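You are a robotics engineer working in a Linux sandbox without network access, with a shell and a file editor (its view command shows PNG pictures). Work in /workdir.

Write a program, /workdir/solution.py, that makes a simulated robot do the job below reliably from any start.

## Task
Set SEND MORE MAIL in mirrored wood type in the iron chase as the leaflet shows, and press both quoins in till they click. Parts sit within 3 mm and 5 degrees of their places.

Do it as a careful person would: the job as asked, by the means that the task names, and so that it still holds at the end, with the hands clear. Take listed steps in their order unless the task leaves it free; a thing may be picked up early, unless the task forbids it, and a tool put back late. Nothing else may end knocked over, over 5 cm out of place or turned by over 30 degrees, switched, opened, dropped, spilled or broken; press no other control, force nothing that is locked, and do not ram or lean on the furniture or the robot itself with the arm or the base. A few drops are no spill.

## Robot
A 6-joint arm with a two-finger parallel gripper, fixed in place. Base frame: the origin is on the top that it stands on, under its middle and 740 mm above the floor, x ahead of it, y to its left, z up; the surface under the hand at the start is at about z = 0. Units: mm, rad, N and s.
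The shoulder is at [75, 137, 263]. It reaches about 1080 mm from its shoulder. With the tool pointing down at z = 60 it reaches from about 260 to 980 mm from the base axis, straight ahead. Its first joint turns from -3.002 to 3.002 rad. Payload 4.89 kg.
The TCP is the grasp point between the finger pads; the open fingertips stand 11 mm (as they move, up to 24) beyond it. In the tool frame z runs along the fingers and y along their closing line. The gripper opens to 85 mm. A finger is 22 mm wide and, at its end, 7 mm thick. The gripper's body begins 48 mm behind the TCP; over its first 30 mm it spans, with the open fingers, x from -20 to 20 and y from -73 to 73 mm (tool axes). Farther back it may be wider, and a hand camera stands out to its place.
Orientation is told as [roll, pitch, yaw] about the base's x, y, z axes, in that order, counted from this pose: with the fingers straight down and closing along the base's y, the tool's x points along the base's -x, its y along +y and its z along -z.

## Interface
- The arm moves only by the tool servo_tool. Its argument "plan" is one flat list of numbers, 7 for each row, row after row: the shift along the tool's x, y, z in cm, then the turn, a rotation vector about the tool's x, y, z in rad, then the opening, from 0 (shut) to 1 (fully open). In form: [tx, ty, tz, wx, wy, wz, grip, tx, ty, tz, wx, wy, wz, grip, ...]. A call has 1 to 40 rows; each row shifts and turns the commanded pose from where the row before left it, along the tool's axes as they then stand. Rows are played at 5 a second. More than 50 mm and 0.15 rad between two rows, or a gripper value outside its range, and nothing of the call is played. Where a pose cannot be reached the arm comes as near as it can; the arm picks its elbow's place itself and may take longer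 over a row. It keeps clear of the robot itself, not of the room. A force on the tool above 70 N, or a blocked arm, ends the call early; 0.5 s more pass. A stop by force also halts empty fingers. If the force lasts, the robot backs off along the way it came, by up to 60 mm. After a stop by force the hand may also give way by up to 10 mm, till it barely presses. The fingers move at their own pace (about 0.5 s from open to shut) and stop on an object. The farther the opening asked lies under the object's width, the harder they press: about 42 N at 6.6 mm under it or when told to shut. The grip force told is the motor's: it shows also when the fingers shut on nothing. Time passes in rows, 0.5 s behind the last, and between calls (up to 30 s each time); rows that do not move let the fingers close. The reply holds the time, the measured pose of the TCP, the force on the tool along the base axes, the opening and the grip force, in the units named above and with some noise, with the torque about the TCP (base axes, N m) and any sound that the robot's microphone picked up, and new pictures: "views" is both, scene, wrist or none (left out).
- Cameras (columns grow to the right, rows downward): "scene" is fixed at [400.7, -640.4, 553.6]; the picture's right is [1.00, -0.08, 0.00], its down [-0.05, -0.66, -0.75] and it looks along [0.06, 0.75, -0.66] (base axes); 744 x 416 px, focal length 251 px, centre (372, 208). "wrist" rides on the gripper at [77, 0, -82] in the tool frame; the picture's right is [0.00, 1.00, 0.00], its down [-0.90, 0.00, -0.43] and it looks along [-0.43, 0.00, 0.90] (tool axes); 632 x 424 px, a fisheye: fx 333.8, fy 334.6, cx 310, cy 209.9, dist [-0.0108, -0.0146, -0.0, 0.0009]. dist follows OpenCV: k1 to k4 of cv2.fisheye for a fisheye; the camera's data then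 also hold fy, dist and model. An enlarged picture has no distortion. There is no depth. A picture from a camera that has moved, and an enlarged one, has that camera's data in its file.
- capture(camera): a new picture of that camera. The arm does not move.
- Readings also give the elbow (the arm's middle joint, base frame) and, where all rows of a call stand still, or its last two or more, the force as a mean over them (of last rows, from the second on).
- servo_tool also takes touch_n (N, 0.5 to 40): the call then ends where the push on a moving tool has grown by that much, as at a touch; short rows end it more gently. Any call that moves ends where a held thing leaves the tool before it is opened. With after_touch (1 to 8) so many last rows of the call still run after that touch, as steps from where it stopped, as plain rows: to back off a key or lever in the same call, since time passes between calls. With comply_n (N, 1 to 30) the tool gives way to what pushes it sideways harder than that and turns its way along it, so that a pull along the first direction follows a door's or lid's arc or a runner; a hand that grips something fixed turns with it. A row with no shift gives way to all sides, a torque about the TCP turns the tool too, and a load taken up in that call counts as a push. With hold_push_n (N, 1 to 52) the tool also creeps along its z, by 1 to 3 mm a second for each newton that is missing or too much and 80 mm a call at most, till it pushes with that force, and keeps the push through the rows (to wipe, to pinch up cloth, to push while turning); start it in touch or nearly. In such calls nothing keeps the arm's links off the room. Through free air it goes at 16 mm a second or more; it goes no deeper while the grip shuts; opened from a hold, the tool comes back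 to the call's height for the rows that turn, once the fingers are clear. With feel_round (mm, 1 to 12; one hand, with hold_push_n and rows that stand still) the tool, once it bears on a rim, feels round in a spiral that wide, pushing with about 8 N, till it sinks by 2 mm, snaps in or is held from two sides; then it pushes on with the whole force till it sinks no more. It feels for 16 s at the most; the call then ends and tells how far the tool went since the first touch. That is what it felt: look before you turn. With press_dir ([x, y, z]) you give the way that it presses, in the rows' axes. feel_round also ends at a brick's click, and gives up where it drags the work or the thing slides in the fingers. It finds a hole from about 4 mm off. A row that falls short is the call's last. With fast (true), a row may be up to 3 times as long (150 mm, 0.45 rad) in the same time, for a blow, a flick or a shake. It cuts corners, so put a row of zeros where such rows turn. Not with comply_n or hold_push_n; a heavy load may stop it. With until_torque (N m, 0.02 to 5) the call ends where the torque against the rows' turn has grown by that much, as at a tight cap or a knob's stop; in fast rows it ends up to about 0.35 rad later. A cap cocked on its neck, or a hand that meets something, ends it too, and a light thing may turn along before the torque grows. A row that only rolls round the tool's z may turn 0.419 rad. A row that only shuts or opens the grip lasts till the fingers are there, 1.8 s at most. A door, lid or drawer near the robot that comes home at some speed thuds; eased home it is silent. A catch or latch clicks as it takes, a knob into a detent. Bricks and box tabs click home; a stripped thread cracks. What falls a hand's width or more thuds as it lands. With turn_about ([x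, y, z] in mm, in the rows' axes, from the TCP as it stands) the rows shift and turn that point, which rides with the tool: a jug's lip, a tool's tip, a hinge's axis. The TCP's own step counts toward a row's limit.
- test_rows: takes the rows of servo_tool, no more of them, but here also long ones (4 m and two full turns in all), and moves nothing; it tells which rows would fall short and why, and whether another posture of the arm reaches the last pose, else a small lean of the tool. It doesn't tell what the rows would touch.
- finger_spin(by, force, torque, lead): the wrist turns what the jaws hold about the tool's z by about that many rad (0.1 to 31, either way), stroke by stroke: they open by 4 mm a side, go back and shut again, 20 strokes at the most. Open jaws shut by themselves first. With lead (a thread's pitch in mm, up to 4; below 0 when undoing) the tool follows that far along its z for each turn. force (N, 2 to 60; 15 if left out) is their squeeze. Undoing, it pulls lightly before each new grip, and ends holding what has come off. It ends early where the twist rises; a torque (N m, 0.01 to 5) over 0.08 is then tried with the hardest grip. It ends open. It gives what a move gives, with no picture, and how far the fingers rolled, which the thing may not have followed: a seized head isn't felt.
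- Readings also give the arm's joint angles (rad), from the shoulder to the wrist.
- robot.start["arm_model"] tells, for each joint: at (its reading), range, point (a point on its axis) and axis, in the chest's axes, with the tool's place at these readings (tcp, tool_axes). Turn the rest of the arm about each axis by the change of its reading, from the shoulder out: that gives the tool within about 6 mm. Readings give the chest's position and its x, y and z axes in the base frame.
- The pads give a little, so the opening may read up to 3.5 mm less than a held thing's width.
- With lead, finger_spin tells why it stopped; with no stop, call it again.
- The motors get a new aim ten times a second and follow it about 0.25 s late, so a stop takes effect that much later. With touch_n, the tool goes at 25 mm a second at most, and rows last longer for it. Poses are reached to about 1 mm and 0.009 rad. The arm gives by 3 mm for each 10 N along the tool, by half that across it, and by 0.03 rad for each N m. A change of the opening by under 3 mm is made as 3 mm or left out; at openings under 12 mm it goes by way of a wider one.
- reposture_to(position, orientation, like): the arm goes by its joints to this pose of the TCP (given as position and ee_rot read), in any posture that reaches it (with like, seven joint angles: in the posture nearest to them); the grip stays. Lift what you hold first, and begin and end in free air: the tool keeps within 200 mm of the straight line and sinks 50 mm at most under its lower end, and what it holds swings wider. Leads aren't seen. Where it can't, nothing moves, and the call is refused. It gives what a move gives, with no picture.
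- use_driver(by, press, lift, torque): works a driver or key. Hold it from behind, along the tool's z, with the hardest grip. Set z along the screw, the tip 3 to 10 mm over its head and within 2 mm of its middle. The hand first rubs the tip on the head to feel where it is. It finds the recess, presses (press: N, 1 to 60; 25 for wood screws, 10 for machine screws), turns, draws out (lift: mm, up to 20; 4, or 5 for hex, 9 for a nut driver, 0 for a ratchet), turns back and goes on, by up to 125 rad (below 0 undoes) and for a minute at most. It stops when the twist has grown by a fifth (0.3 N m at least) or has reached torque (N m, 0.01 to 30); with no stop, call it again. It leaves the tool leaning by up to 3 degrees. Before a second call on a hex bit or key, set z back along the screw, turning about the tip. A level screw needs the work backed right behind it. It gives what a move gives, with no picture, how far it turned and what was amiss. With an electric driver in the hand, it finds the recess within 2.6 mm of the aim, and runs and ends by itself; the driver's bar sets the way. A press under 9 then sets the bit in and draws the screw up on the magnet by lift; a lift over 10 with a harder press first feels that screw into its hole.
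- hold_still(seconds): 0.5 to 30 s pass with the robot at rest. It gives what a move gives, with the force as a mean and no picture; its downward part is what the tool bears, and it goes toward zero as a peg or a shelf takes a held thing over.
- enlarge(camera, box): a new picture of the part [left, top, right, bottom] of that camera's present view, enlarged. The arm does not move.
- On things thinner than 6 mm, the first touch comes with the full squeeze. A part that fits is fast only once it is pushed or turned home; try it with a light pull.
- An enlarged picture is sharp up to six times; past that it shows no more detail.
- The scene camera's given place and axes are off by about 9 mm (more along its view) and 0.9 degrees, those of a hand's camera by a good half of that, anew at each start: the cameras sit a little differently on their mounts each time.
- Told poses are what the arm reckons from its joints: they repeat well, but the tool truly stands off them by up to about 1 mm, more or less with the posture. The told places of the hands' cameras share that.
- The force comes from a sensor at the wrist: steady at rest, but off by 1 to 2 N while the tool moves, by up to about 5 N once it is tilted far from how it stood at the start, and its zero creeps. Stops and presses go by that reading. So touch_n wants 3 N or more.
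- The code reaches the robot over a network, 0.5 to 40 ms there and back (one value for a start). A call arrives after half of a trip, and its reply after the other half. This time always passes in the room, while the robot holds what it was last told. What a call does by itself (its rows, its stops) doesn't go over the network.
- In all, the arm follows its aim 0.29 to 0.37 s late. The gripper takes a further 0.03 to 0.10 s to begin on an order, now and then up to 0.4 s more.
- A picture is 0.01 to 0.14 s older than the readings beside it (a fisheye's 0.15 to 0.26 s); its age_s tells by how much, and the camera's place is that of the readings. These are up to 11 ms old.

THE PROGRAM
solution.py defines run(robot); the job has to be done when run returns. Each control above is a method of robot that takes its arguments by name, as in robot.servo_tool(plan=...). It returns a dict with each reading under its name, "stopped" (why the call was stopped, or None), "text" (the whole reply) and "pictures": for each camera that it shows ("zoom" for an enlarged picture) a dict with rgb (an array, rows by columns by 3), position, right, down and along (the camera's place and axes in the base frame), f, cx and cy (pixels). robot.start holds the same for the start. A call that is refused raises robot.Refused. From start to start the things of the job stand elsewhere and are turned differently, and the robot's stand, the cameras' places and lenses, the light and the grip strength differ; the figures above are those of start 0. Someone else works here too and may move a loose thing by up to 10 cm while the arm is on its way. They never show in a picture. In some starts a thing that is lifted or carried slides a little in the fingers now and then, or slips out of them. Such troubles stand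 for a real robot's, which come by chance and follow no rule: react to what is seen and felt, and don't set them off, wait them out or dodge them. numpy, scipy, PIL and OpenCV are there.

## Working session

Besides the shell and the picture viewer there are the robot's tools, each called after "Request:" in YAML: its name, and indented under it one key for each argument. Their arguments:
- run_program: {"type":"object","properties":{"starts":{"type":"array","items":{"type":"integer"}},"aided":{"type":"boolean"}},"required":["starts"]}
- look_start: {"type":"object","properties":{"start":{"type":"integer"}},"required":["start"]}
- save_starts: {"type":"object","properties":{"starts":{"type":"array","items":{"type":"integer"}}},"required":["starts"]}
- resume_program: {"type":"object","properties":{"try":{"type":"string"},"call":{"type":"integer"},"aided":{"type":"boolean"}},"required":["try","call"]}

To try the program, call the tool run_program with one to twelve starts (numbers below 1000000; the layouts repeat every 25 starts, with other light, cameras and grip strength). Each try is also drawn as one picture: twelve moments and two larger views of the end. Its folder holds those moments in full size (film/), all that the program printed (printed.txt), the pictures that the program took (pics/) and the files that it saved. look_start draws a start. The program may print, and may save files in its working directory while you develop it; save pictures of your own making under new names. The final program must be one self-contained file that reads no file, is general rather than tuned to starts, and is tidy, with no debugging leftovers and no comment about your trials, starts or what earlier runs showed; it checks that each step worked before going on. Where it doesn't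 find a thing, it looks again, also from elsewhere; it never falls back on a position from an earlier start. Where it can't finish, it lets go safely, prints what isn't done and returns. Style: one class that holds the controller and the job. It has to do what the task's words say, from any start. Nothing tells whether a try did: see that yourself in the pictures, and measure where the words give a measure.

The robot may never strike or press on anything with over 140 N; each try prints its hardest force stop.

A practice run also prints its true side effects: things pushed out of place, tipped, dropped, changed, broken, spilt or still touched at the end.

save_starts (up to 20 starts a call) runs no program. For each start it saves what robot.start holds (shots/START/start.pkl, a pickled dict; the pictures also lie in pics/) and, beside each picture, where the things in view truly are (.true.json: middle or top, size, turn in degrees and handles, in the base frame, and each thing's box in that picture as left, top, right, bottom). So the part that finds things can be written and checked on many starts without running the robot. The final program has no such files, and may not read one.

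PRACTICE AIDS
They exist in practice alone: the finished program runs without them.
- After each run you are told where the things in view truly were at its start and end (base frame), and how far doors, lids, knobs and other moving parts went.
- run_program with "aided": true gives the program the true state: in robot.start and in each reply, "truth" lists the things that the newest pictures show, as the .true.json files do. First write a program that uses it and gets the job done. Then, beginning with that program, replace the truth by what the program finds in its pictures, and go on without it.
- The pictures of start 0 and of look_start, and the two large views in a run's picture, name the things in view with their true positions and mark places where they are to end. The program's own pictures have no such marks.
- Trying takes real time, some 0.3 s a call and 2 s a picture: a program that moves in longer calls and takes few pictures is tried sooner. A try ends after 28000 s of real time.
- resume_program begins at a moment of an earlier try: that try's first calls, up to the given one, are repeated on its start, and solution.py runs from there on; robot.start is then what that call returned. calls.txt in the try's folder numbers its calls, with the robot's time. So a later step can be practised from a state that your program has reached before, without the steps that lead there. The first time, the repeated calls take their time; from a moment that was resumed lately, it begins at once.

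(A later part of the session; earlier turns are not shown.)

```bash
cd /workdir; cat src/20_vision_math.py src/25_parts.py
```

```text
def project(view, points):
    """Pixel indices (column, row) of points in a view."""
    local = (points - view.position) @ view.axes
    x, y, z = local[..., 0], local[..., 1], local[..., 2]
    if view.dist is None:
        scale = 1 / np.maximum(z, 1e-3)
    else:
        radius = np.maximum(np.hypot(x, y), 1e-9)
        angle = np.arctan2(radius, z)
        scale = angle * np.polyval(np.r_[view.dist[::-1], 1], angle ** 2) / radius
    return np.stack([view.fx * x * scale + view.cx - 0.5, view.fy * y * scale + view.cy - 0.5], axis=-1)


def remounted(view, mount):
    """The view with its camera shifted and turned from where it was told to be."""
    position, axes = view.told
    return Record(**{**vars(view), "position": position + axes @ mount[:3],
                     "axes": axes @ Rotation.from_rotvec(mount[3:]).as_matrix()})


def clear_of_hand(view, position, axes, opening):
    """The pixels of a hand camera's view that show the room."""
    free = np.ones(view.rgb.shape[:2], np.uint8)
    if view.dist is not None:
        free = cv2.circle(0 * free, (int(view.cx), int(view.cy)), 335, 1, -1)
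    ring = np.stack([np.cos(np.arange(12) * PI / 6), np.sin(np.arange(12) * PI / 6)], axis=-1)
    for *place, radius in np.concatenate(hand_balls(opening)):
        if place[0] < 40 and place[2] > -60:
            centre = position + axes @ place
            across = np.linalg.svd((centre - view.position)[None])[2][1:]
            outline = project(view, centre + 1.1 * radius * ring @ across)
            cv2.fillConvexPoly(free, np.clip(outline, -5000, 5000).astype(np.int32), 0)
    return free > 0


def sample(image, pixels):
    """Image values at pixel positions, linearly interpolated."""
    where = [pixels[..., 1], pixels[..., 0]]
    if image.ndim == 2:
        return map_coordinates(image, where, order=1, mode="nearest")
    return np.stack([map_coordinates(image[..., k], where, order=1, mode="nearest")
                     for k in range(image.shape[2])], axis=-1)


def is_seen(view, pixels):
    """Whether pixels lie in the picture and clear of the hand."""
    rows, columns = view.free.shape
    u, v = np.rint(pixels[..., 0]), np.rint(pixels[..., 1])
    inside = (u >= 1) & (u < columns - 1) & (v >= 1) & (v < rows - 1)
    return inside & view.free[np.clip(v, 0, rows - 1).astype(int), np.clip(u, 0, columns - 1).astype(int)]


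def level_grid(centre, yaw, size, step):
    """Points of a level rectangle; columns run along its x axis, rows along its y axis."""
    x, y = np.meshgrid(*[(np.arange(n) - (n - 1) / 2) * step for n in np.rint(np.array(size) / step).astype(int)])
    return np.asarray(centre, float) + x[..., None] * heading(yaw) + y[..., None] * heading(yaw + PI / 2)


def rectify(view, grid):
    """The view's colours on a grid of points, and where these are seen."""
    pixels = project(view, grid)
    seen = is_seen(view, pixels)
    pixels = np.clip(pixels, -10, 5000).astype(np.float32)
    return cv2.remap(view.rgb, pixels, None, cv2.INTER_LINEAR, borderMode=cv2.BORDER_REPLICATE), seen


def log_grey(rgb):
    return np.log(rgb.mean(axis=-1) + 8).astype(np.float32)


def chase_candidates(view, centre, size, step, yaws):
    """Places where a view shows a dark frame of the chase's size: (score, centre, yaw), best first."""
    found = []
    middle = (INNER + OUTER) / 2
    for yaw in yaws:
        grid = level_grid([centre[0], centre[1], 16], yaw, (size, size), step)
        rgb, seen = rectify(view, grid)
        grey, sides = log_grey(rgb), []
        for axis in (0, 1):
            window = [max(1, int(6 / step))] * 2
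            window[1 - axis] = int(1.8 * INNER[1 - axis] / step)
            band = cv2.blur(grey, tuple(window))
            band[cv2.blur(seen.astype(np.float32), tuple(window)) < 0.7] = np.nan
            for sign in (-1, 1):
                on, inside, outside = (np.roll(band, -sign * round((middle[axis] + shift) / step), 1 - axis)
                                       for shift in (0, -22, 22))
                sides.append(np.clip(np.nan_to_num(np.minimum(inside, outside) - on), -1, 0.6))
        score = (np.mean(sides, axis=0) + np.min(sides, axis=0)) / 2
        score = cv2.GaussianBlur(score, (0, 0), 1.0)
        peaks = np.argwhere((score == maximum_filter(score, int(60 / step))) & (score > 0.05))
        found += [(float(score[r, c]), grid[r, c] * [1, 1, 0], yaw) for r, c in peaks]
    kept = []
    for candidate in sorted(found, key=lambda c: -c[0]):
        if all(np.linalg.norm(candidate[1] - other[1]) > 60 for other in kept):
            kept.append(candidate)
    return kept


def chase_edges(eye, with_bed=False):
    """The frame's edges as seen from a place in the chase's frame: points, and normals towards the lighter side."""
    points, normals = [], []
    for axis, sign in product((0, 1), (-1, 1)):
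        offset = sign * eye[axis]
        edges = [(OUTER, RIM, 1, offset < OUTER[axis]), (INNER, RIM, -1, offset > INNER[axis]),
                 (INNER, RIM, 1, offset < INNER[axis] - 0.25 * eye[2] and not with_bed),
                 (OUTER, BED, 1, offset > OUTER[axis] and with_bed), (INNER, BED, -1, offset < INNER[axis] and with_bed)]
        for half, height, lighter, _ in filter(lambda edge: edge[3], edges):
            line = np.full((21, 3), height - 0.15)
            line[:, axis] = sign * half[axis]
            line[:, 1 - axis] = np.linspace(-0.85, 0.85, 21) * INNER[1 - axis]
            points.append(line)
            normals.append(np.tile(np.eye(3)[axis] * sign * lighter, (21, 1)))
    return np.concatenate(points), np.concatenate(normals)


def edge_pixels(view, image, points, normals, reach):
    """Where the image rises most steeply along each normal, and which of these places count."""
    shifts = np.linspace(-reach, reach, 41)
    pixels = project(view, points[:, None] + shifts[:, None] * normals[:, None])
    slope = gaussian_filter(sample(image, pixels), (0, 1.5), order=(0, 1), mode="nearest")
    best = np.clip(slope.argmax(axis=1), 1, 39)
    before, peak, after = (slope[np.arange(len(best)), best + k] for k in (-1, 0, 1))
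    fraction = np.clip((after - before) / np.maximum(2 * (2 * peak - before - after), 1e-9), -0.5, 0.5)
    shift = shifts[best] + fraction * (shifts[1] - shifts[0])
    good = is_seen(view, pixels).all(axis=1) & (best > 1) & (best < 39) & (peak > 0.15 * np.median(peak))
    return project(view, points + shift[:, None] * normals), good


def edge_misfit(view, points, normals, pixels):
    """How far found edge pixels lie from the edges through these points, in mm along the normals."""
    here = project(view, points)
    along = unit(project(view, points + np.cross(UP, normals)) - here)
    across = np.stack([-along[:, 1], along[:, 0]], axis=-1)
    return dot(pixels - here, across) / dot(project(view, points + normals) - here, across)


def sighting_misfit(view, sighting, centre, axes):
    points, normals, pixels = sighting
    return edge_misfit(view, centre + points @ axes.T, normals @ axes.T, pixels)


def sight_chase(view, chase, reach):
    """The chase's edges as found near where they are expected: points, normals and pixels."""
    points, normals = chase_edges((view.position - chase.centre) @ chase.axes)
    reach += np.linalg.norm(view.position - chase.centre) / view.fx
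    pixels, good = edge_pixels(view, log_grey(view.rgb), chase.centre + points @ chase.axes.T,
                               normals @ chase.axes.T, reach)
    return points[good], normals[good], pixels[good]


def match_chase(view, guess):
    """Where the chase's edges match a view best near a guess, and the share of them that does."""
    grey = cv2.GaussianBlur(log_grey(view.rgb), (0, 0), 1.0)
    points, normals = (column[::2] for column in chase_edges((view.position - guess.centre) @ guess.axes, True))
    pose = np.r_[guess.centre, yaw_of(guess.axes)]
    shifts = np.array(list(product(range(-8, 9), range(-8, 9), (-1, 0, 1), (-1, 0, 1))))
    for margin, step in ((3, [2.5, 2.5, 8, 0.03]), (2, [0.7, 0.7, 4, 0.012]), (1.5, [0.3, 0.3, 2, 0.005])):
        poses = pose + shifts * step
        inside, outside = (project(view, poses[:, None, :3] + (points + s * normals) @ spin(-poses[:, 3]))
                           for s in (-margin, margin))
        contrast = np.clip((sample(grey, outside) - sample(grey, inside)) / 0.25, -1, 1) * is_seen(view, outside)
        pose = poses[contrast.mean(axis=1).argmax()]
    return Record(centre=pose[:3], axes=spin(pose[3]), score=contrast.mean(axis=1).max())


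def fit_mount(views, matches, chase, trust):
    """The camera's mount and the chase's place that explain the chase's edges in all views."""
    def misfit(p):
        centre = np.r_[p[6:8], chase.centre[2]]
        return np.concatenate([sighting_misfit(remounted(view, p[:6]), sighting, centre, spin(p[8]))
                               for view, sighting in zip(views, sightings)]
                              + [np.repeat((p - first) * weights, 100)])

    sightings = [sight_chase(view, match, 2.5) for view, match in zip(views, matches)]
    pose = first = np.r_[np.zeros(6), chase.centre[:2], yaw_of(chase.axes)]
    weights = np.r_[[0.002] * 3, [1] * 3, trust, trust, 150 * trust]
    for scale in (2.0, 0.6, 0.3):
        fit = least_squares(misfit, pose, loss="cauchy", f_scale=scale, x_scale=[1, 1, 1] + [0.005] * 3 + [1, 1, 0.01])
        pose = fit.x
        found = Record(centre=np.r_[pose[6:8], chase.centre[2]], axes=spin(pose[8]))
        sightings = [sight_chase(remounted(view, pose[:6]), found, 2.0) for view in views]
    return pose[:6], found, np.percentile(np.abs(fit.fun[:-900]), 70)


def fit_stand(views, chase):
    """The best match for the leaflet's white margin on either side of the chase: (score, stand)."""
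    tints = [cv2.GaussianBlur(np.log(view.rgb + 8), (0, 0), 0.8) for view in views]
    slope = unit(np.array([0, STAND_LEAN, STAND_HEIGHT]))
    across, up = np.linspace(-200, 200, 24)[:, None] * [1, 0, 0], np.linspace(15, 285, 12)[:, None] * slope
    points = np.concatenate([across, up + [STAND_HALF_WIDTH, 0, 0], up - [STAND_HALF_WIDTH, 0, 0]])
    inwards = np.repeat([slope, [-1, 0, 0], [1, 0, 0]], [24, 12, 12], axis=0)
    yaw = yaw_of(chase.axes)
    poses = np.array(list(product(np.arange(-120, 121, 8), np.arange(112, 250, 6),
                                  np.add.outer([0, PI], np.arange(-0.3, 0.31, 0.03)).ravel())))
    for margin, step in ((6, [3, 2, 0.01]), (3, [1, 0.7, 0.003]), (2.5, [0, 0, 0])):
        axes = spin(yaw + poses[:, 2])
        centres = chase.centre + (axes @ np.column_stack([poses[:, :2], np.zeros(len(poses))])[..., None])[..., 0]
        score = 0
        for view, tint in zip(views, tints):
            inside, outside = (project(view, centres[:, None] + (points + s * inwards) @ axes.transpose(0, 2, 1))
                               for s in (margin, -margin))
            paler = sample(tint @ np.float32([0.5, -1, 0.5]), inside) - sample(tint @ np.float32([0.5, -1, 0.5]), outside)
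            lighter = sample(tint[..., 1], inside) - sample(tint[..., 1], outside)
            contrast = np.clip(paler / 0.05, -1, 1) + 0.5 * np.clip(np.abs(lighter) / 0.2, 0, 1)
            score = score + (contrast * (is_seen(view, inside) & is_seen(view, outside))).mean(axis=1) / len(views)
        best = score.argmax()
        poses = poses[best] + np.array(list(product(range(-4, 5), repeat=3))) * step
    return score[best], Record(centre=centres[best], axes=axes[best])


def describe(name):
    """A kind of part: its blocks (middle, half size, material) about the middle of its body, and its face."""
    face, upper = [], None
    if name in LETTERS:
        width, outlines = LETTERS[name]
        body, material = (width, TYPE_LENGTH, TYPE_BODY), "wood"
        upper = (width - 3, TYPE_LENGTH - 3, TYPE_FACE), "ink"
        face = [np.array(outline.split(), float).reshape(-1, 2) / 2 for outline in outlines.split(",")]
    elif name in BLANKS:
        body, material = BLANKS[name]
    else:
        body, material, upper = QUOIN_BODY, "grey", (QUOIN_KEY, "brass")
    half = np.array(body) / 2
    blocks = [(np.zeros(3), half, material)]
    if upper:
        blocks.append((UP * (half[2] + upper[0][2] / 2), np.array(upper[0]) / 2, upper[1]))
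    alike = [np.eye(3)] + [spin(PI)] * (name not in LETTERS or name in "NOI")
    if name in BLANKS:
        alike += [turn([1, 0, 0], PI), turn([0, 1, 0], PI)]
    points = np.concatenate([middle + corners(size) for middle, size, _ in blocks])
    along = np.eye(3)[half.argmax()]
    rings = [corners(half * (1 - along)) + t * half * along for t in np.linspace(-0.8, 0.8, int(half.max() / 6))]
    outline = np.unique(np.concatenate([points] + rings), axis=0)
    return Record(name=name, half=half, blocks=blocks, face=face, alike=alike, corners=points, outline=outline,
                  radius=np.linalg.norm(points, axis=1).max())


KINDS = {name: describe(name) for name in [*LETTERS, *BLANKS, "quoin"]}

# The ways to lie on a level top: upright, on either long side, on either end, and face down.
RESTS = [np.eye(3), turn([1, 0, 0], PI / 2), turn([1, 0, 0], -PI / 2), turn([0, 1, 0], PI / 2),
         turn([0, 1, 0], -PI / 2), turn([1, 0, 0], PI)]


def lay_out():
    """The slots of the forme in the leaflet's order: the kind of part, and its middle in the chase's frame."""
    slots, top = [], INNER[1]

    def add(name, x, y):
        slots.append(Record(number=len(slots), kind=KINDS[name], centre=np.array([x, y, BED + KINDS[name].half[2]])))

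    for names in (LINES[0], ["reglet"], LINES[1], ["reglet"], LINES[2]):
        right = INNER[0]
        for name in names:
            add(name, right - KINDS[name].half[0], top - KINDS[name].half[1])
            right -= 2 * KINDS[name].half[0]
        top -= 2 * KINDS[names[0]].half[1]
    add("side strip", right - KINDS["side strip"].half[0], INNER[1] - KINDS["side strip"].half[1])
    add("foot strip", 0.0, top - KINDS["foot strip"].half[1])
    top -= 2 * KINDS["foot strip"].half[1]
    for sign in (1, -1):
        add("quoin", sign * INNER[0] / 2, (top - INNER[1]) / 2)
    return slots


SLOTS = lay_out()


def flips_needed(kind, up, depth=3):
    """How many quarter turns in the hand bring a part upright, given its axis that points up."""
    if any((alike @ up)[2] > 0.9 for alike in kind.alike):
        return 0
    if depth == 0:
        return 9
    closings = [axis for axis, half in zip(np.eye(3), kind.half) if abs(axis @ up) < 0.5 and half < 30]
    return 1 + min(flips_needed(kind, sign * np.cross(axis, up), depth - 1) for axis in closings for sign in (1, -1))


def usual_rests(kind):
    return {"reglet": RESTS[1:2], "quoin": RESTS[:2]}.get(kind.name, RESTS[:1])


def all_rests(kind):
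    return [RESTS[k] for k in ((0, 1, 3) if kind.name in BLANKS else (0, 1, 3, 5) if kind.name == "quoin" else range(6))]


def resting(kind, axes, place, floor):
    """A part that lies above a place on a level floor."""
    return Record(kind=kind, axes=axes, centre=np.r_[place[:2], floor - (kind.corners @ axes[2]).min()])


def moved(part, shift=0.0, rotation=None):
    return Record(**{**vars(part), "centre": part.centre + shift,
                     "axes": part.axes if rotation is None else rotation @ part.axes})


def levelled(axes):
    """The nearest axes of which one stands upright."""
    up = axes[:, np.abs(axes[2]).argmax()]
    up = up * np.sign(up[2])
    return turn(unit(np.cross(up, UP)), np.arccos(min(up[2], 1.0))) @ axes


def in_hand(part, grip):
    """A part's pose in the frame of the tool that grips it."""
    return Record(kind=part.kind, centre=(part.centre - grip.position) @ grip.axes, axes=grip.axes.T @ grip.part_axes)


def setting_way(kind):
    """How a part is held to be set: the axis that the fingers close along, its width there, the place of
    the fingertips in its frame, and how far short of its slot it is let down."""
    half = kind.half
    clear_of_neighbour = min(0.0, half[0] - PAD_HALF_WIDTH - 2)
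    closing, tips, short = {"reglet": (1, (0, 0, 4), 18), "spacer": (1, (clear_of_neighbour, 0, 4), 17),
                            "side strip": (0, (0, -12, 10.5), 24), "foot strip": (1, (0, 0, 10.5), 9),
                            "quoin": (1, (0, 0, 17), 0)}.get(kind.name, (1, (clear_of_neighbour, 0, 11.5), 11))
    width = QUOIN_KEY[1] if kind.name == "quoin" else 2 * half[closing]
    return Record(closing=closing, width=width, tips=np.array(tips, float) - half[2] * UP, short=short)


def boxes_of(part):
    return [(part.centre + part.axes @ middle, part.axes, half) for middle, half, _ in part.kind.blocks]


def tint_of(rgb):
    red, green, blue = np.moveaxis(np.log(rgb + 4), -1, 0)
    return np.stack([red - green, green - blue, green], axis=-1)


def table_tint(view, expected):
    """The tint that the table has in this view's light."""
    tints = tint_of(cv2.blur(view.rgb, (5, 5))[::5, ::5][view.free[::5, ::5]])
    off = tints - expected
    near = (np.abs(off) < [0.08, 0.09, 1.0]).all(axis=1) & (off[:, 1] - off[:, 0] > -0.07)
    return np.median(tints[near], axis=0) if near.mean() > 0.1 else expected


def make_canvas(view, centre, size, step, axes=None):
    """A view laid onto a plane, with how well each point of it matches each material, from -1 to 1."""
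    axes = np.eye(3) if axes is None else axes
    span = (np.arange(int(size / step)) - int(size / step) // 2) * step
    rgb, seen = rectify(view, centre + span[:, None] * axes[:, 0] + span[:, None, None] * axes[:, 1])
    tints = tint_of(cv2.GaussianBlur(rgb, (0, 0), 0.8)) - view.tint.astype(np.float32)
    distances = np.stack([np.min([(tints - np.float32(tint)) ** 2 @ np.float32([1, 0.6, 0.004]) for tint in samples], 0)
                          for samples in TINTS.values()]) ** 0.5
    nearest, second = np.partition(distances, 1, axis=0)[:2]
    margins = np.clip((np.where(distances == nearest, second, nearest) - distances) / 0.03, -1, 1)
    matches = dict(zip(TINTS, margins))
    matches["ink"] = np.where(np.maximum(matches["dark"], matches["grey"]) > 0, matches["dark"].clip(0.4), matches["dark"])
    matches["wood"] = np.maximum(matches["wood"], np.minimum(matches["pale"], 0.0))
    return Record(eye=view.position, corner=centre + span[0] * (axes[:, 0] + axes[:, 1]), axes=axes, step=step,
                  seen=seen, matches={name: (match * seen).astype(np.float32) for name, match in matches.items()})


def on_canvas(canvas, points):
    """Where points appear on a canvas, as (column, row)."""
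    eye, local = (canvas.eye - canvas.corner) @ canvas.axes, (points - canvas.corner) @ canvas.axes
    return (eye[:2] + (local[:, :2] - eye[:2]) * (eye[2] / (eye[2] - local[:, 2:]))) / canvas.step


def paint(canvas, part, tops_only=False):
    """How a part would look on a canvas: a layer for each of its blocks, and the place of their first pixel."""
    kind = part.kind
    outline = on_canvas(canvas, part.centre + kind.corners @ part.axes.T)
    first = np.floor(outline.min(axis=0)).astype(int) - 1
    layers = np.zeros((*np.ceil(outline.max(axis=0) - first + 2).astype(int).clip(1, 2000)[::-1], 2), np.uint8)
    eye = (canvas.eye - part.centre) @ part.axes

    def fixed(points):
        return np.rint((on_canvas(canvas, part.centre + points @ part.axes.T) - first) * 16).astype(np.int32)

    for k in sorted(range(len(kind.blocks)), reverse=bool(eye[2] < kind.half[2])):
        middle, half, material = kind.blocks[k]
        points, colour = middle + corners(half), 255.0 * np.eye(2)[k]
        top = points[(points - middle) @ part.axes[2] > 0]
        if k and kind.face and eye[2] > 0.3 * np.linalg.norm(eye):
            for height in middle[2] + half[2] * np.array([-1, 0, 1]):
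                cv2.fillPoly(layers, [fixed(np.c_[loop, np.full(len(loop), height)]) for loop in kind.face],
                             colour, cv2.LINE_AA, 4)
            continue
        if not tops_only:
            faint = 0.15 if material == "grey" else 1.0
            cv2.fillConvexPoly(layers, cv2.convexHull(fixed(points)), faint * colour, cv2.LINE_AA, 4)
        if tops_only or material == "grey":
            cv2.fillConvexPoly(layers, cv2.convexHull(fixed(top)), colour, cv2.LINE_AA, 4)
    return layers.astype(np.float32) / 255, first


def cut_out(image, first, shape):
    """The piece of an image that begins at (column, row), with zeros where it overhangs."""
    shift = np.float32([[1, 0, -first[0]], [0, 1, -first[1]]])
    return cv2.warpAffine(image, shift, shape[1::-1], flags=cv2.INTER_NEAREST)


def silhouette(canvas, part, margin):
    """The places of a canvas that a part covers, with a margin round it."""
    mask = np.zeros(canvas.seen.shape, np.uint8)
    outline = on_canvas(canvas, part.centre + part.kind.corners @ part.axes.T)
    hull = cv2.convexHull(np.rint(np.clip(outline, -5000, 5000)).astype(np.int32))
    cv2.fillConvexPoly(mask, hull, 1)
    cv2.polylines(mask, [hull], True, 1, 1 + int(2 * margin / canvas.step))
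    return mask > 0


def erase(canvas, part):
    covered = silhouette(canvas, part, 0.5)
    for match in canvas.matches.values():
        match[covered] = -0.5


def agreement(canvas, part, tops_only=False):
    """The area on which a canvas bears a part out less that on which it does not, and the part's whole area."""
    layers, first = paint(canvas, part, tops_only)
    score = sum(float(np.sum(layers[..., k] * cut_out(canvas.matches[material], first, layers.shape)))
                for k, (_, _, material) in enumerate(part.kind.blocks))
    return score * canvas.step ** 2, float(layers.sum()) * canvas.step ** 2


def refine(canvas, part, shifts, pivots, reach=1.6, tops_only=False):
    """The best pose near a part's, shifting it along some directions and turning it about others."""
    best, area = agreement(canvas, part, tops_only)
    for step in reach / 2.0 ** np.arange(int(np.log2(reach / 0.1)) + 1):
        changes = [(s * step * shift, None) for shift in shifts for s in (1, -1)]
        changes += [(0.0, turn(pivot, s * step / part.kind.radius)) for pivot in pivots for s in (1, -1)]
        for _ in range(6):
            before = best
            for change in changes:
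                trial = moved(part, *change)
                score, trial_area = agreement(canvas, trial, tops_only)
                if score > best:
                    part, best, area = trial, score, trial_area
            if best == before:
                break
    return Record(**{**vars(part), "score": best, "quality": best / area})


def refine_lying(canvas, part, reach=1.6, tops_only=False):
    level = part.axes.T[np.argsort(np.abs(part.axes[2]))[:2]]
    return refine(canvas, part, level, [UP], reach, tops_only)


def identify(canvas, place, reach, floor, kinds, rests):
    """The part that best explains a level canvas within reach of a place, or None."""
    shrink = max(1, round(1.5 / canvas.step))
    coarse = Record(**{**vars(canvas), "step": canvas.step * shrink,
                       "corner": canvas.corner + (shrink - 1) / 2 * canvas.step * np.array([1, 1, 0])})
    matches = {name: cv2.resize(match, None, fx=1 / shrink, fy=1 / shrink, interpolation=cv2.INTER_AREA)
               for name, match in canvas.matches.items()}
    margin, found = int(reach / coarse.step) + 1, []
    near = np.rint(on_canvas(coarse, place[None])[0]).astype(int) - margin - 6
    amounts = {name: cut_out(match.clip(0), near, (2 * margin + 12,) * 2).sum() * coarse.step ** 2
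               for name, match in matches.items()}
    for kind in kinds:
        if amounts["brass" if kind.name == "quoin" else kind.blocks[0][2]] < 12:
            continue
        for rest in rests(kind):
            trials = []
            full_turn = not any(np.allclose(spin(PI) @ rest, rest @ alike) for alike in kind.alike)
            for yaw in np.arange(0, PI * (1 + full_turn), 4.0 / kind.radius):
                part = resting(kind, spin(yaw) @ rest, place, floor)
                layers, first = paint(coarse, part)
                scores = sum(cv2.matchTemplate(cut_out(matches[material], first - margin, tuple(np.add(layers.shape, 2 * margin))),
                                               np.ascontiguousarray(layers[..., k]), cv2.TM_CCORR)
                             for k, (_, _, material) in enumerate(kind.blocks))
                _, score, _, (column, row) = cv2.minMaxLoc(scores)
                nearer = 1 - (part.centre[2] - canvas.corner[2]) / (canvas.eye[2] - canvas.corner[2])
                trials.append((score, moved(part, np.r_[column - margin, row - margin, 0] * coarse.step * nearer)))
            found.append(max(trials, key=lambda trial: trial[0]))
    finalists = [refine_lying(canvas, part) for _, part in sorted(found, key=lambda trial: -trial[0])[:4]]
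    finalists += [refine_lying(canvas, moved(part, rotation=spin(PI))) for part in finalists[:2] if part.kind.face]
    return max(finalists, key=lambda part: part.score, default=None)
```

```bash
cd /workdir; cat src/30_class.py src/40_survey.py
```

```text
class Compositor:
    """Drives the robot, and sets the forme with it."""

    def __init__(self, robot):
        self.robot = robot
        self.reading = robot.start
        self.position, self.axes = self.measured()      # the pose that the arm was last told
        self.opening = FULL_OPENING                     # the opening that the fingers were last told
        self.mount = np.zeros(6)                        # how the hand camera sits off its given place
        self.table = 0.0
        self.chase = None
        self.stands = []
        self.tint = None                                # the table's tint
        self.lens = None                                # the hand camera's data, in the tool's frame
        self.loose = []                                 # the parts that are known to lie about
        self.forme = {}                                 # the parts that are set, by the number of their slot
        self.held = None                                # the part in the hand, in the tool's frame
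        self.spread = []                                # places where parts have lain on the table
        self.random = np.random.default_rng(0)

    # ------------------------------------------------------------------ moving

    def measured(self):
        axes = Rotation.from_euler("xyz", self.reading["ee_rot"]).as_matrix() @ TOOL_DOWN
        return np.array(self.reading["position"], float), axes

    def rows(self, positions, axes):
        """The plan rows that lead from the present pose through the given ones."""
        from_positions = np.concatenate([[self.position], positions[:-1]])
        from_axes = np.concatenate([[self.axes], axes[:-1]])
        shifts = np.einsum("nji,nj->ni", from_axes, positions - from_positions) / 10
        turns = turn_vector(from_axes.transpose(0, 2, 1) @ axes)
        return np.column_stack([shifts, turns, np.full(len(shifts), self.opening / FULL_OPENING)])

    def play(self, positions, axes, **options):
        """Moves through the poses. Returns why the arm stopped early, or None."""
        for first in range(0, len(positions), 40):
            leg, leg_axes = positions[first:first + 40], axes[first:first + 40]
            self.reading = self.robot.servo_tool(plan=self.rows(leg, leg_axes).ravel().tolist(), **options)
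            position, measured_axes = self.measured()
            stopped = self.reading["stopped"]
            if not stopped:
                error, twist = position - leg[-1], turn_vector(measured_axes @ leg_axes[-1].T)
                trust = 1.0 if np.linalg.norm(error) > 1.6 else 0.3 * (np.linalg.norm(leg[-1] - self.position) > 12)
                self.position = leg[-1] + trust * error
                self.axes = measured_axes if np.linalg.norm(twist) > 0.014 else leg_axes[-1]
            elif "row's line" in stopped and np.allclose(leg_axes, self.axes):
                way = unit(leg[-1] - self.position)
                self.position = self.position + way * dot(position - self.position, way)
                return stopped
            else:
                self.position, self.axes = position, measured_axes
                return stopped
        return None

    def move(self, position, axes=None, step=40.0, **options):
        """Goes in a straight line. Returns why the arm stopped early, or None."""
        end = (position, self.axes if axes is None else axes)
        return self.play(*line((self.position, self.axes), end, step), **options)

    def rest(self, rows=1):
        return self.play(np.tile(self.position, (rows, 1)), np.tile(self.axes, (rows, 1, 1)))

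    def touch(self, shift, force=3.0):
        """Goes slowly by the shift till something is felt. Returns whether it was."""
        return self.move(self.position + shift, step=2.0, touch_n=force) is not None

    def set_opening(self, opening):
        if opening != self.opening:
            self.opening = opening
            self.rest()

    # ------------------------------------------------------------------ keeping clear

    def in_chase(self, x, y, z):
        return self.chase.centre + self.chase.axes @ [x, y, z]

    def stand_distance(self, points):
        """Distance from points to the leaflet stands; till they are found, to wherever they might be."""
        if not self.stands:
            return points[..., 2] - STAND_HEIGHT + 200 * (np.hypot(points[..., 0], points[..., 1]) < 260)
        return np.min([stand_distance(points, stand) for stand in self.stands], axis=0)

    def fixtures(self):
        """Boxes (centre, axes, half size) for the robot's foot plate and the chase."""
        boxes = [(np.array([-65.0, 0, 0]), np.eye(3), np.array([205.0, 215, 45]))]
        if self.chase is not None:
            boxes.append((self.chase.centre, self.chase.axes, np.r_[PLATE, BED]))
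            for axis, sign in product((0, 1), (-1, 1)):
                centre, half = np.zeros(3), np.r_[OUTER, RIM]
                centre[axis], half[axis] = sign * (OUTER + INNER)[axis] / 2, (OUTER - INNER)[axis] / 2
                boxes.append((self.in_chase(*centre), self.chase.axes, half))
        return boxes

    def obstacles(self):
        return self.fixtures() + [box for part in self.loose + list(self.forme.values()) for box in boxes_of(part)]

    def slack(self, positions, axes, opening=None, laden=True):
        """For each pose, the room that the arm, the hand and what it holds have to spare."""
        fingers, body = hand_balls(self.opening if opening is None else opening)
        balls = [fingers + [0, 0, 0, 0.5], body + [0, 0, 0, 3]]
        if laden and self.held is not None:
            outline = self.held.centre + self.held.kind.outline @ self.held.axes.T
            balls.append(np.c_[outline, np.full(len(outline), 2.0)])
        balls = np.concatenate(balls)
        links, link_radii, works = arm_balls(positions, axes)
        centres = np.concatenate([positions[:, None] + balls[:, :3] @ axes.transpose(0, 2, 1), links], axis=1)
        radii = np.r_[balls[:, 3], link_radii + 2]
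        gap = np.minimum(centres[..., 2] - self.table, self.stand_distance(centres) - 3)
        low = centres[..., 2] - radii < 160
        points, nearest = centres[low], gap[low]
        for centre, box_axes, half in self.obstacles():
            near = np.abs(points - centre).max(axis=1) < np.linalg.norm(half) + 90
            nearest[near] = np.minimum(nearest[near], box_distance(points[near], centre, box_axes, half))
        gap[low] = nearest
        return np.where(works, (gap - radii).min(axis=1), -100.0)

    def route(self, start, end):
        """Poses that lead from one pose to another with room to spare, or None."""
        needed = min(10.0, self.slack(*stack([start, end])).min() - 0.5)
        lowest = max(start[0][2], end[0][2])
        for attempt in range(400):
            height = lowest + (0, 25, 60, 130, 220, 330)[attempt % 6] * (1 - lowest / 520)
            stops = [start] + [(np.r_[p[:2], height], a) for p, a in (start, end)] + [end]
            if attempt >= 3 and attempt not in (9, 10, 11):
                spread = self.random.normal(size=(2, 3)) * [1, 1, 0.3] * min(60 + 3 * attempt, 220)
                angles = np.linspace(posture(*start).angles, posture(*end).angles, 5)[[1, 3]]
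                angles[:, 1:3] *= self.random.random()
                places = np.linspace(stops[1][0], stops[2][0], 5)[[1, 3]] + spread
                stops[2:2] = zip(places, axes_at(angles))
                if attempt % 4 == 0:
                    stops = stops[:1] + stops[2:4] + stops[5:]
            legs = [sweep(a, b) for a, b in zip(stops, stops[1:])]
            positions, axes = (np.concatenate(column) for column in zip(*legs))
            if self.slack(positions, axes).min() >= needed and self.slack(*halfway(positions, axes)).min() >= needed:
                return positions, axes
        return None

    def travel(self, position, axes):
        """Goes to a pose by a clear way, and comes to rest there."""
        path = self.route((self.position, self.axes), (position, axes))
        if path is None:
            raise RuntimeError("there is no clear way for the arm")
        stopped = self.play(*(np.concatenate([column, column[-1:], column[-1:]]) for column in path))
        if stopped:
            raise RuntimeError("the arm was stopped on its way: " + stopped)

    # ------------------------------------------------------------------ looking

    def view_from(self, picture, on_hand=True):
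        told = Rotation.from_matrix(np.array([picture["right"], picture["down"], picture["along"]]).T).as_matrix()
        view = Record(rgb=picture["rgb"].astype(np.float32), told=(np.array(picture["position"], float), told),
                      fx=picture["f"], fy=picture.get("fy", picture["f"]), cx=picture["cx"], cy=picture["cy"],
                      dist=picture.get("dist"), free=np.ones(picture["rgb"].shape[:2], bool))
        view = remounted(view, self.mount * on_hand)
        if on_hand:
            position, axes = self.measured()
            view.free = clear_of_hand(view, position, axes, self.reading["opening"])
            if view.dist is not None:
                self.lens = Record(**{**vars(view), "told": ((view.told[0] - position) @ axes, axes.T @ told)})
        if self.tint is not None:
            view.tint = table_tint(view, self.tint)
        return view

    def look(self):
        return self.view_from(self.robot.capture(camera="wrist")["pictures"]["wrist"])

    def zoom(self, points, margin):
        """An enlarged view from the hand camera of some points and a margin round them."""
        position, axes = self.measured()
        lens = remounted(self.lens, self.mount)
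        ring = margin * heading(np.arange(8) * PI / 4)
        pixels = project(lens, ((points[:, None] + ring).reshape(-1, 3) - position) @ axes)
        shape = np.array(lens.free.shape[::-1])
        size = np.clip(np.ptp(pixels, axis=0).max(), 70, shape).astype(int)
        corner = np.clip((pixels.min(axis=0) + pixels.max(axis=0) - size) / 2, 0, shape - size).astype(int)
        reply = self.robot.enlarge(camera="wrist", box=[*corner.tolist(), *(corner + size).tolist()])
        return self.view_from(reply["pictures"]["zoom"])

    def in_sight(self, eyes, points):
        """Whether the lines from eyes to points pass the leaflet stands."""
        steps = np.linspace(0.03, 1, 16)[:, None]
        samples = points[..., None, :] + steps * (eyes - points)[..., None, :]
        return self.stand_distance(samples).min(axis=-1) > 5

    def vantages(self, target, distance):
        """Poses from which the hand camera sees a target, those that look down steeply and lie near first."""
        grid = np.array(list(product((-0.75, -0.5, -0.25, 0, 0.25, 0.5, 0.75, 1.0), (-0.6, -0.3, 0, 0.3, 0.6),
                                     np.linspace(-2.6, 2.6, 14))))
        base = posture(unit(target * [1, 1, 0]) * max(np.linalg.norm(target), 400), TOOL_DOWN).angles[0]
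        axes = axes_at(np.column_stack([np.full(len(grid), base), grid]))
        sight = axes @ [-np.sin(CAMERA_TILT - 0.2), 0, np.cos(CAMERA_TILT - 0.2)]
        eyes = target - distance * sight
        positions = eyes - axes @ CAMERA_PLACE
        good = (self.slack(positions, axes) > 12) & self.in_sight(eyes, np.broadcast_to(target, eyes.shape))
        effort = np.abs(posture(positions, axes).angles - posture(self.position, self.axes).angles).sum(axis=1)
        cost = np.arccos(-sight[:, 2]) + 0.05 * effort + 0.1 * np.abs(grid[:, :2]).sum(axis=1)
        return [(positions[k], axes[k]) for k in np.argsort(cost) if good[k]]

    def look_at(self, target, distance):
        for position, axes in self.vantages(target, distance)[:4]:
            if self.route((self.position, self.axes), (position, axes)):
                self.travel(position, axes)
                return self.look()
        raise RuntimeError("there is no place to look from")

    # ------------------------------------------------------------------ finding the chase and the leaflet

    def find_chase(self):
        """Looks for the chase from afar, and makes sure of it from above. Returns that view."""
        pictures = self.robot.start["pictures"]
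        views = [self.view_from(pictures["scene"], on_hand=False), self.view_from(pictures["wrist"])]
        self.move(np.r_[self.position[:2], max(self.position[2], SURVEY_HEIGHT)])
        for bearing in (0.0, -0.8, 0.8, -1.5, 1.5, 0.0):
            guesses = [guess for view in views
                       for guess in chase_candidates(view, (350, 0), 2000, 4, np.arange(0, PI, PI / 30))[:2]]
            for score, centre, yaw in sorted(guesses, key=lambda guess: -guess[0]):
                if score < 0.1 or not 280 < np.linalg.norm(centre) < 1000:
                    continue
                view = self.look_from_above(centre)
                for _, centre, yaw in chase_candidates(view, centre, 440, 2, yaw + np.linspace(-0.3, 0.3, 13))[:1]:
                    match = match_chase(view, Record(centre=centre, axes=spin(yaw)))
                    if match.score > 0.6:
                        self.chase = Record(centre=match.centre * [1, 1, 0], axes=match.axes)
                        return view
            views = [self.look_from_above(620 * heading(bearing))]
        raise RuntimeError("the chase was not found")

    def look_from_above(self, centre):
        """A view of a place on the table, from above anything that stands there."""
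        radius = np.clip(np.linalg.norm(centre[:2]), 400, 720)
        self.travel(radius * unit(centre * [1, 1, 0]) + SURVEY_HEIGHT * UP, tool_axes(-centre))
        return self.look()

    def find_leaflet(self, view):
        """Finds the leaflet, and turns the chase's frame so that its y points there. Returns the views used."""
        views = [view]
        for attempt in range(4):
            _, stand = fit_stand(views, self.chase)
            behind = stand.axes[:, 1] * (-1) ** (attempt // 2)
            position = self.chase.centre + (220 - 60 * (attempt % 2)) * behind + 520 * UP
            position[:2] *= np.clip(np.linalg.norm(position[:2]), 380, 700) / np.linalg.norm(position[:2])
            choices = np.array([tool_axes(spin(angle) @ -behind) for angle in (0, 0.5, -0.5, 1, -1)])
            self.travel(position, choices[self.slack(np.tile(position, (5, 1)), choices).clip(max=20).argmax()])
            views.append(self.look())
            score, stand = fit_stand(views[-2:], self.chase)
            if score > 0.3:
                if dot(stand.centre - self.chase.centre, self.chase.axes[:, 1]) < 0:
                    self.chase.axes = self.chase.axes @ spin(PI)
                self.place_stands(stand)
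                return views[-2:]
        raise RuntimeError("the leaflet was not found")

    def place_stands(self, front):
        self.stands = [front, Record(centre=self.in_chase(0, REAR_STAND_FOOT, 0), axes=self.chase.axes @ spin(PI))]

    def calibrate(self):
        """Finds the chase's exact place by touch, and the camera's mount from views of the chase."""
        base = posture(self.chase.centre, TOOL_DOWN).angles[0]
        leans = [(0, 0), (0.45, 0), (0, -0.4), (0, 0), (0, 0.4), (-0.4, 0), (0, 0)]
        self.opening = 0.0
        views, matches = [], []
        for lean, roll in zip(leans, np.linspace(-2.4, 2.4, 7)):
            axes = axes_at(np.r_[base, lean, roll])
            sight = axes @ [-np.sin(CAMERA_TILT - 0.2), 0, np.cos(CAMERA_TILT - 0.2)]
            places = self.chase.centre - np.outer([230, 270, 320, 380], sight) - axes @ CAMERA_PLACE
            for place in places[self.slack(places, np.tile(axes, (4, 1, 1))) > 25][:1]:
                self.travel(place, axes)
                view = self.zoom(self.in_chase(0, 0, BED) + corners(np.r_[OUTER, 10]) @ self.chase.axes.T, 20)
                match = match_chase(view, self.chase)
                if match.score > 0.55:
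                    views.append(view)
                    matches.append(match)
        if len(views) < 3:
            raise RuntimeError("the chase was not seen well enough")
        _, self.chase, _ = fit_mount(views, matches, self.chase, trust=0.001)
        self.feel_chase()
        self.mount, _, misfit = fit_mount(views, matches, self.chase, trust=3.0)
        if misfit > 1.0:
            raise RuntimeError("the camera and the fingers disagree about the chase")

    def feel_chase(self):
        """Corrects the chase's place by touching its bed and its walls."""
        axes = self.hand_across_lines()
        self.travel(self.in_chase(0, -30, BED + 38), axes)
        if not self.touch(-26 * UP):
            raise RuntimeError("the chase's bed was not felt")
        self.table = self.chase.centre[2] = self.reading["position"][2] - tip_reach(0) - BED
        felt = []
        for x, y, way in ((50, -72, (1, 0)), (-50, -72, (-1, 0)), (0, -72, (0, -1)),
                          (50, 68, (1, 0)), (-50, 68, (-1, 0)), (0, 72, (0, 1))):
            way = self.chase.axes[:, :2] @ way
            self.move(self.in_chase(x, y, BED + 28))
            if not self.touch(13 * way):
                raise RuntimeError("a wall of the chase was not felt")
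            felt.append(dot(self.measured()[0] - self.chase.centre, way))
            self.move(self.position - 4 * way)
        self.move(self.position + 60 * UP)
        near, far = (felt[0] - felt[1]) / 2, (felt[3] - felt[4]) / 2
        self.chase = Record(centre=self.in_chase((near + far) / 2, (felt[5] - felt[2]) / 2, 0),
                            axes=self.chase.axes @ spin((near - far) / 140))

    def hand_across_lines(self):
        """The upright hand that closes across the lines of type and has most room at the head of the chase."""
        choices = np.array([tool_axes(sign * self.chase.axes[:, 0]) for sign in (1, -1)])
        places = np.tile(self.in_chase(0, 75, 60), (2, 1))
        room = self.slack(places, choices, 0.0).clip(max=10)
        return choices[np.argmax(room - np.abs(posture(places, choices).angles[:, 3]))]

    def survey(self):
        """Finds the chase, the leaflet and the parts."""
        above = self.find_chase()
        views = self.find_leaflet(above)
        self.calibrate()
        views = [remounted(view, self.mount) for view in views]
        self.place_stands(fit_stand(views, self.chase)[1])
        angles = np.linspace(PI, 2 * PI, 60)
        ring = self.chase.centre + np.concatenate([r * heading(angles) for r in (150, 180, 210)]) @ self.chase.axes.T
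        pixels = project(above, ring)
        self.tint = np.median(tint_of(sample(cv2.blur(above.rgb, (5, 5)), pixels[is_seen(above, pixels)])), axis=0)
        self.search(self.chase.centre, lambda: not self.missing(), usual_rests)

    # ------------------------------------------------------------------ finding the parts

    def missing(self):
        """The kinds of which fewer parts are known than the forme takes."""
        known = Counter(part.kind.name for part in self.loose + list(self.forme.values()))
        return [KINDS[name] for name in Counter(slot.kind.name for slot in SLOTS) - known]

    def search(self, around, is_done, rests):
        """Looks over the table view by view, beginning round a place, till the search is done."""
        spots = level_grid(self.in_chase(0, -20, 15), yaw_of(self.chase.axes), (1450, 900), 50).reshape(-1, 3)
        radius = np.linalg.norm(spots, axis=1)
        spots = spots[(radius > 190) & (radius < 1220) & (self.stand_distance(spots) > 15)]
        worth = np.exp(-np.linalg.norm(spots - around, axis=1) / 200)
        nearness = np.exp(-(np.linalg.norm(spots[:, None] - spots, axis=-1) / 200) ** 2)
        self.opening = FULL_OPENING
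        for _ in range(24):
            if is_done() or worth.max() < 0.015:
                return
            target = np.argmax(np.where(worth > 0, nearness @ worth, 0))
            worth[nearness[target] > 0.9] = 0
            try:
                view = self.look_at(spots[target], 430)
            except RuntimeError:
                continue
            self.scan(view, rests)
            patches = spots[:, None] + 55 * heading(np.arange(4) * PI / 2)
            steep = np.linalg.norm((spots - view.position)[:, :2], axis=1) < 0.95 * view.position[2]
            worth[is_seen(view, project(view, patches)).all(axis=1) & steep
                  & self.in_sight(np.broadcast_to(view.position, spots.shape), spots)] = 0

    def shows(self, view, part):
        """Whether a view holds the whole of a part."""
        points = part.centre + (part.kind.outline + 4 * np.sign(part.kind.outline) * (np.abs(part.axes[2]) < 0.7)) @ part.axes.T
        eyes = np.broadcast_to(view.position, points.shape)
        return is_seen(view, project(view, points)).all() and self.in_sight(eyes, points + 8 * UP).all()

    def scan(self, view, rests=all_rests):
        """Forgets the loose parts that a view shows to be gone, and identifies whatever it shows that is new."""
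        height = view.position[2] - self.table
        canvas = make_canvas(view, np.r_[view.position[:2], self.table + 10], 2.8 * height, max(1.0, height / 240))
        coloured = np.max([canvas.matches[name] for name in ("wood", "pale", "red", "brass", "dark")], axis=0) > 0
        for part in list(self.loose):
            if self.shows(view, part) and np.linalg.norm((part.centre - view.position)[:2]) < 1.1 * height:
                covered = silhouette(canvas, part, 0)
                if (coloured & covered).sum() < (0.08 if part.kind.name == "quoin" else 0.4) * covered.sum():
                    self.forget(part)
        new = coloured & self.searchable(canvas)
        for part in self.loose + list(self.forme.values()):
            new &= ~silhouette(canvas, part, 3 + height / 120)
        new = cv2.morphologyEx(new.astype(np.uint8), cv2.MORPH_OPEN, np.ones((int(5 / canvas.step),) * 2))
        _, _, blobs, _ = cv2.connectedComponentsWithStats(new)
        for column, row, width, depth, area in blobs[1:]:
            if 70 < area * canvas.step ** 2 < 9000:
                half = np.array([width, depth, 0]) * canvas.step / 2
                self.examine(canvas.corner + np.array([column, row, 0]) * canvas.step + half, half, rests)

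    def searchable(self, canvas):
        """The places of a canvas where parts may lie: on the table and not behind the leaflet."""
        span = (np.arange(len(canvas.seen)) * canvas.step)[4::8]
        points = canvas.corner + span[:, None] * [1, 0, 0] + span[:, None, None] * np.array([0, 1, 0])
        local = (points - self.chase.centre) @ self.chase.axes
        clear = self.in_sight(np.broadcast_to(canvas.eye, points.shape), points + 8 * UP) & (local[..., 1] < 480)
        clear &= np.linalg.norm((points - canvas.eye)[..., :2], axis=-1) < 1.4 * canvas.eye[2]
        in_chase = (np.abs(local[..., :2]) < PLATE + 12).all(axis=-1)
        clear, in_chase = (cv2.resize(mask.astype(np.uint8), canvas.seen.shape) > 0 for mask in (clear, in_chase))
        top = ((canvas.matches["table"] > 0.3) | in_chase) & clear
        _, labels, blobs, _ = cv2.connectedComponentsWithStats(cv2.erode(top.astype(np.uint8), np.ones((5, 5))))
        table = np.zeros(top.shape, np.uint8)
        if len(blobs) > 1:
            largest = labels == 1 + blobs[1:, 4].argmax()
            cv2.fillConvexPoly(table, cv2.convexHull(cv2.findNonZero(largest.astype(np.uint8))), 1)
        return clear & (table > 0) & ~(in_chase & (canvas.matches["dark"] > 0) & (canvas.matches["grey"] > -1))

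    def examine(self, place, half, rests):
        """Identifies the parts in a patch of the table from an enlarged view."""
        view = self.zoom(place + corners(half), 32)
        canvas = make_canvas(view, place, 2 * half.max() + 90, FINE_STEP)
        for part in self.forme.values():
            erase(canvas, part)
        local = np.abs((place - self.chase.centre) @ self.chase.axes)[:2]
        floors = [BED] * bool((local < INNER).all()) + [0.0] * bool((local > OUTER).any())
        floors += [RIM, TYPE_TOP] * bool((local < OUTER + 5).all())
        for _ in range(3):
            choices = [(KINDS.values(), usual_rests, floors[0]), *((self.missing(), rests, floor) for floor in floors)]
            found = [identify(canvas, place, max(18.0, half.max() - 8), self.table + floor, kinds, ways)
                     for kinds, ways, floor in choices[:len(choices) if rests is all_rests else 1]]
            part = max(filter(None, found), key=lambda part: part.score, default=None)
            if part is None or part.quality < 0.5:
                return
            if self.shows(view, part):
                self.note(part)
            erase(canvas, part)

    def forget(self, part):
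        self.loose = [other for other in self.loose if other is not part]

    def note(self, part):
        """Takes a part into the list of loose ones, in place of any that it overlaps."""
        inner = part.centre + 0.7 * np.vstack([part.kind.outline, np.zeros(3)]) @ part.axes.T
        self.loose = [other for other in self.loose if box_distance(inner, *boxes_of(other)[0]).min() > 0] + [part]
        self.spread.append(part.centre[:2])

    def look_again(self, part):
        """The part as it lies now, seen from close by; None if it is no longer there."""
        view = self.zoom(part.centre + part.kind.corners @ part.axes.T, 14)
        canvas = make_canvas(view, part.centre, 2 * part.kind.radius + 70, FINE_STEP)
        found = refine_lying(canvas, part, reach=3.2)
        if part.kind.name == "S":
            found = max(found, refine_lying(canvas, moved(found, rotation=spin(PI)), 0.8), key=lambda way: way.score)
        self.forget(part)
        if found.quality > 0.5 and np.linalg.norm(found.centre - part.centre) < 12:
            self.note(found)
            return found
        self.scan(self.look())
        return None
```

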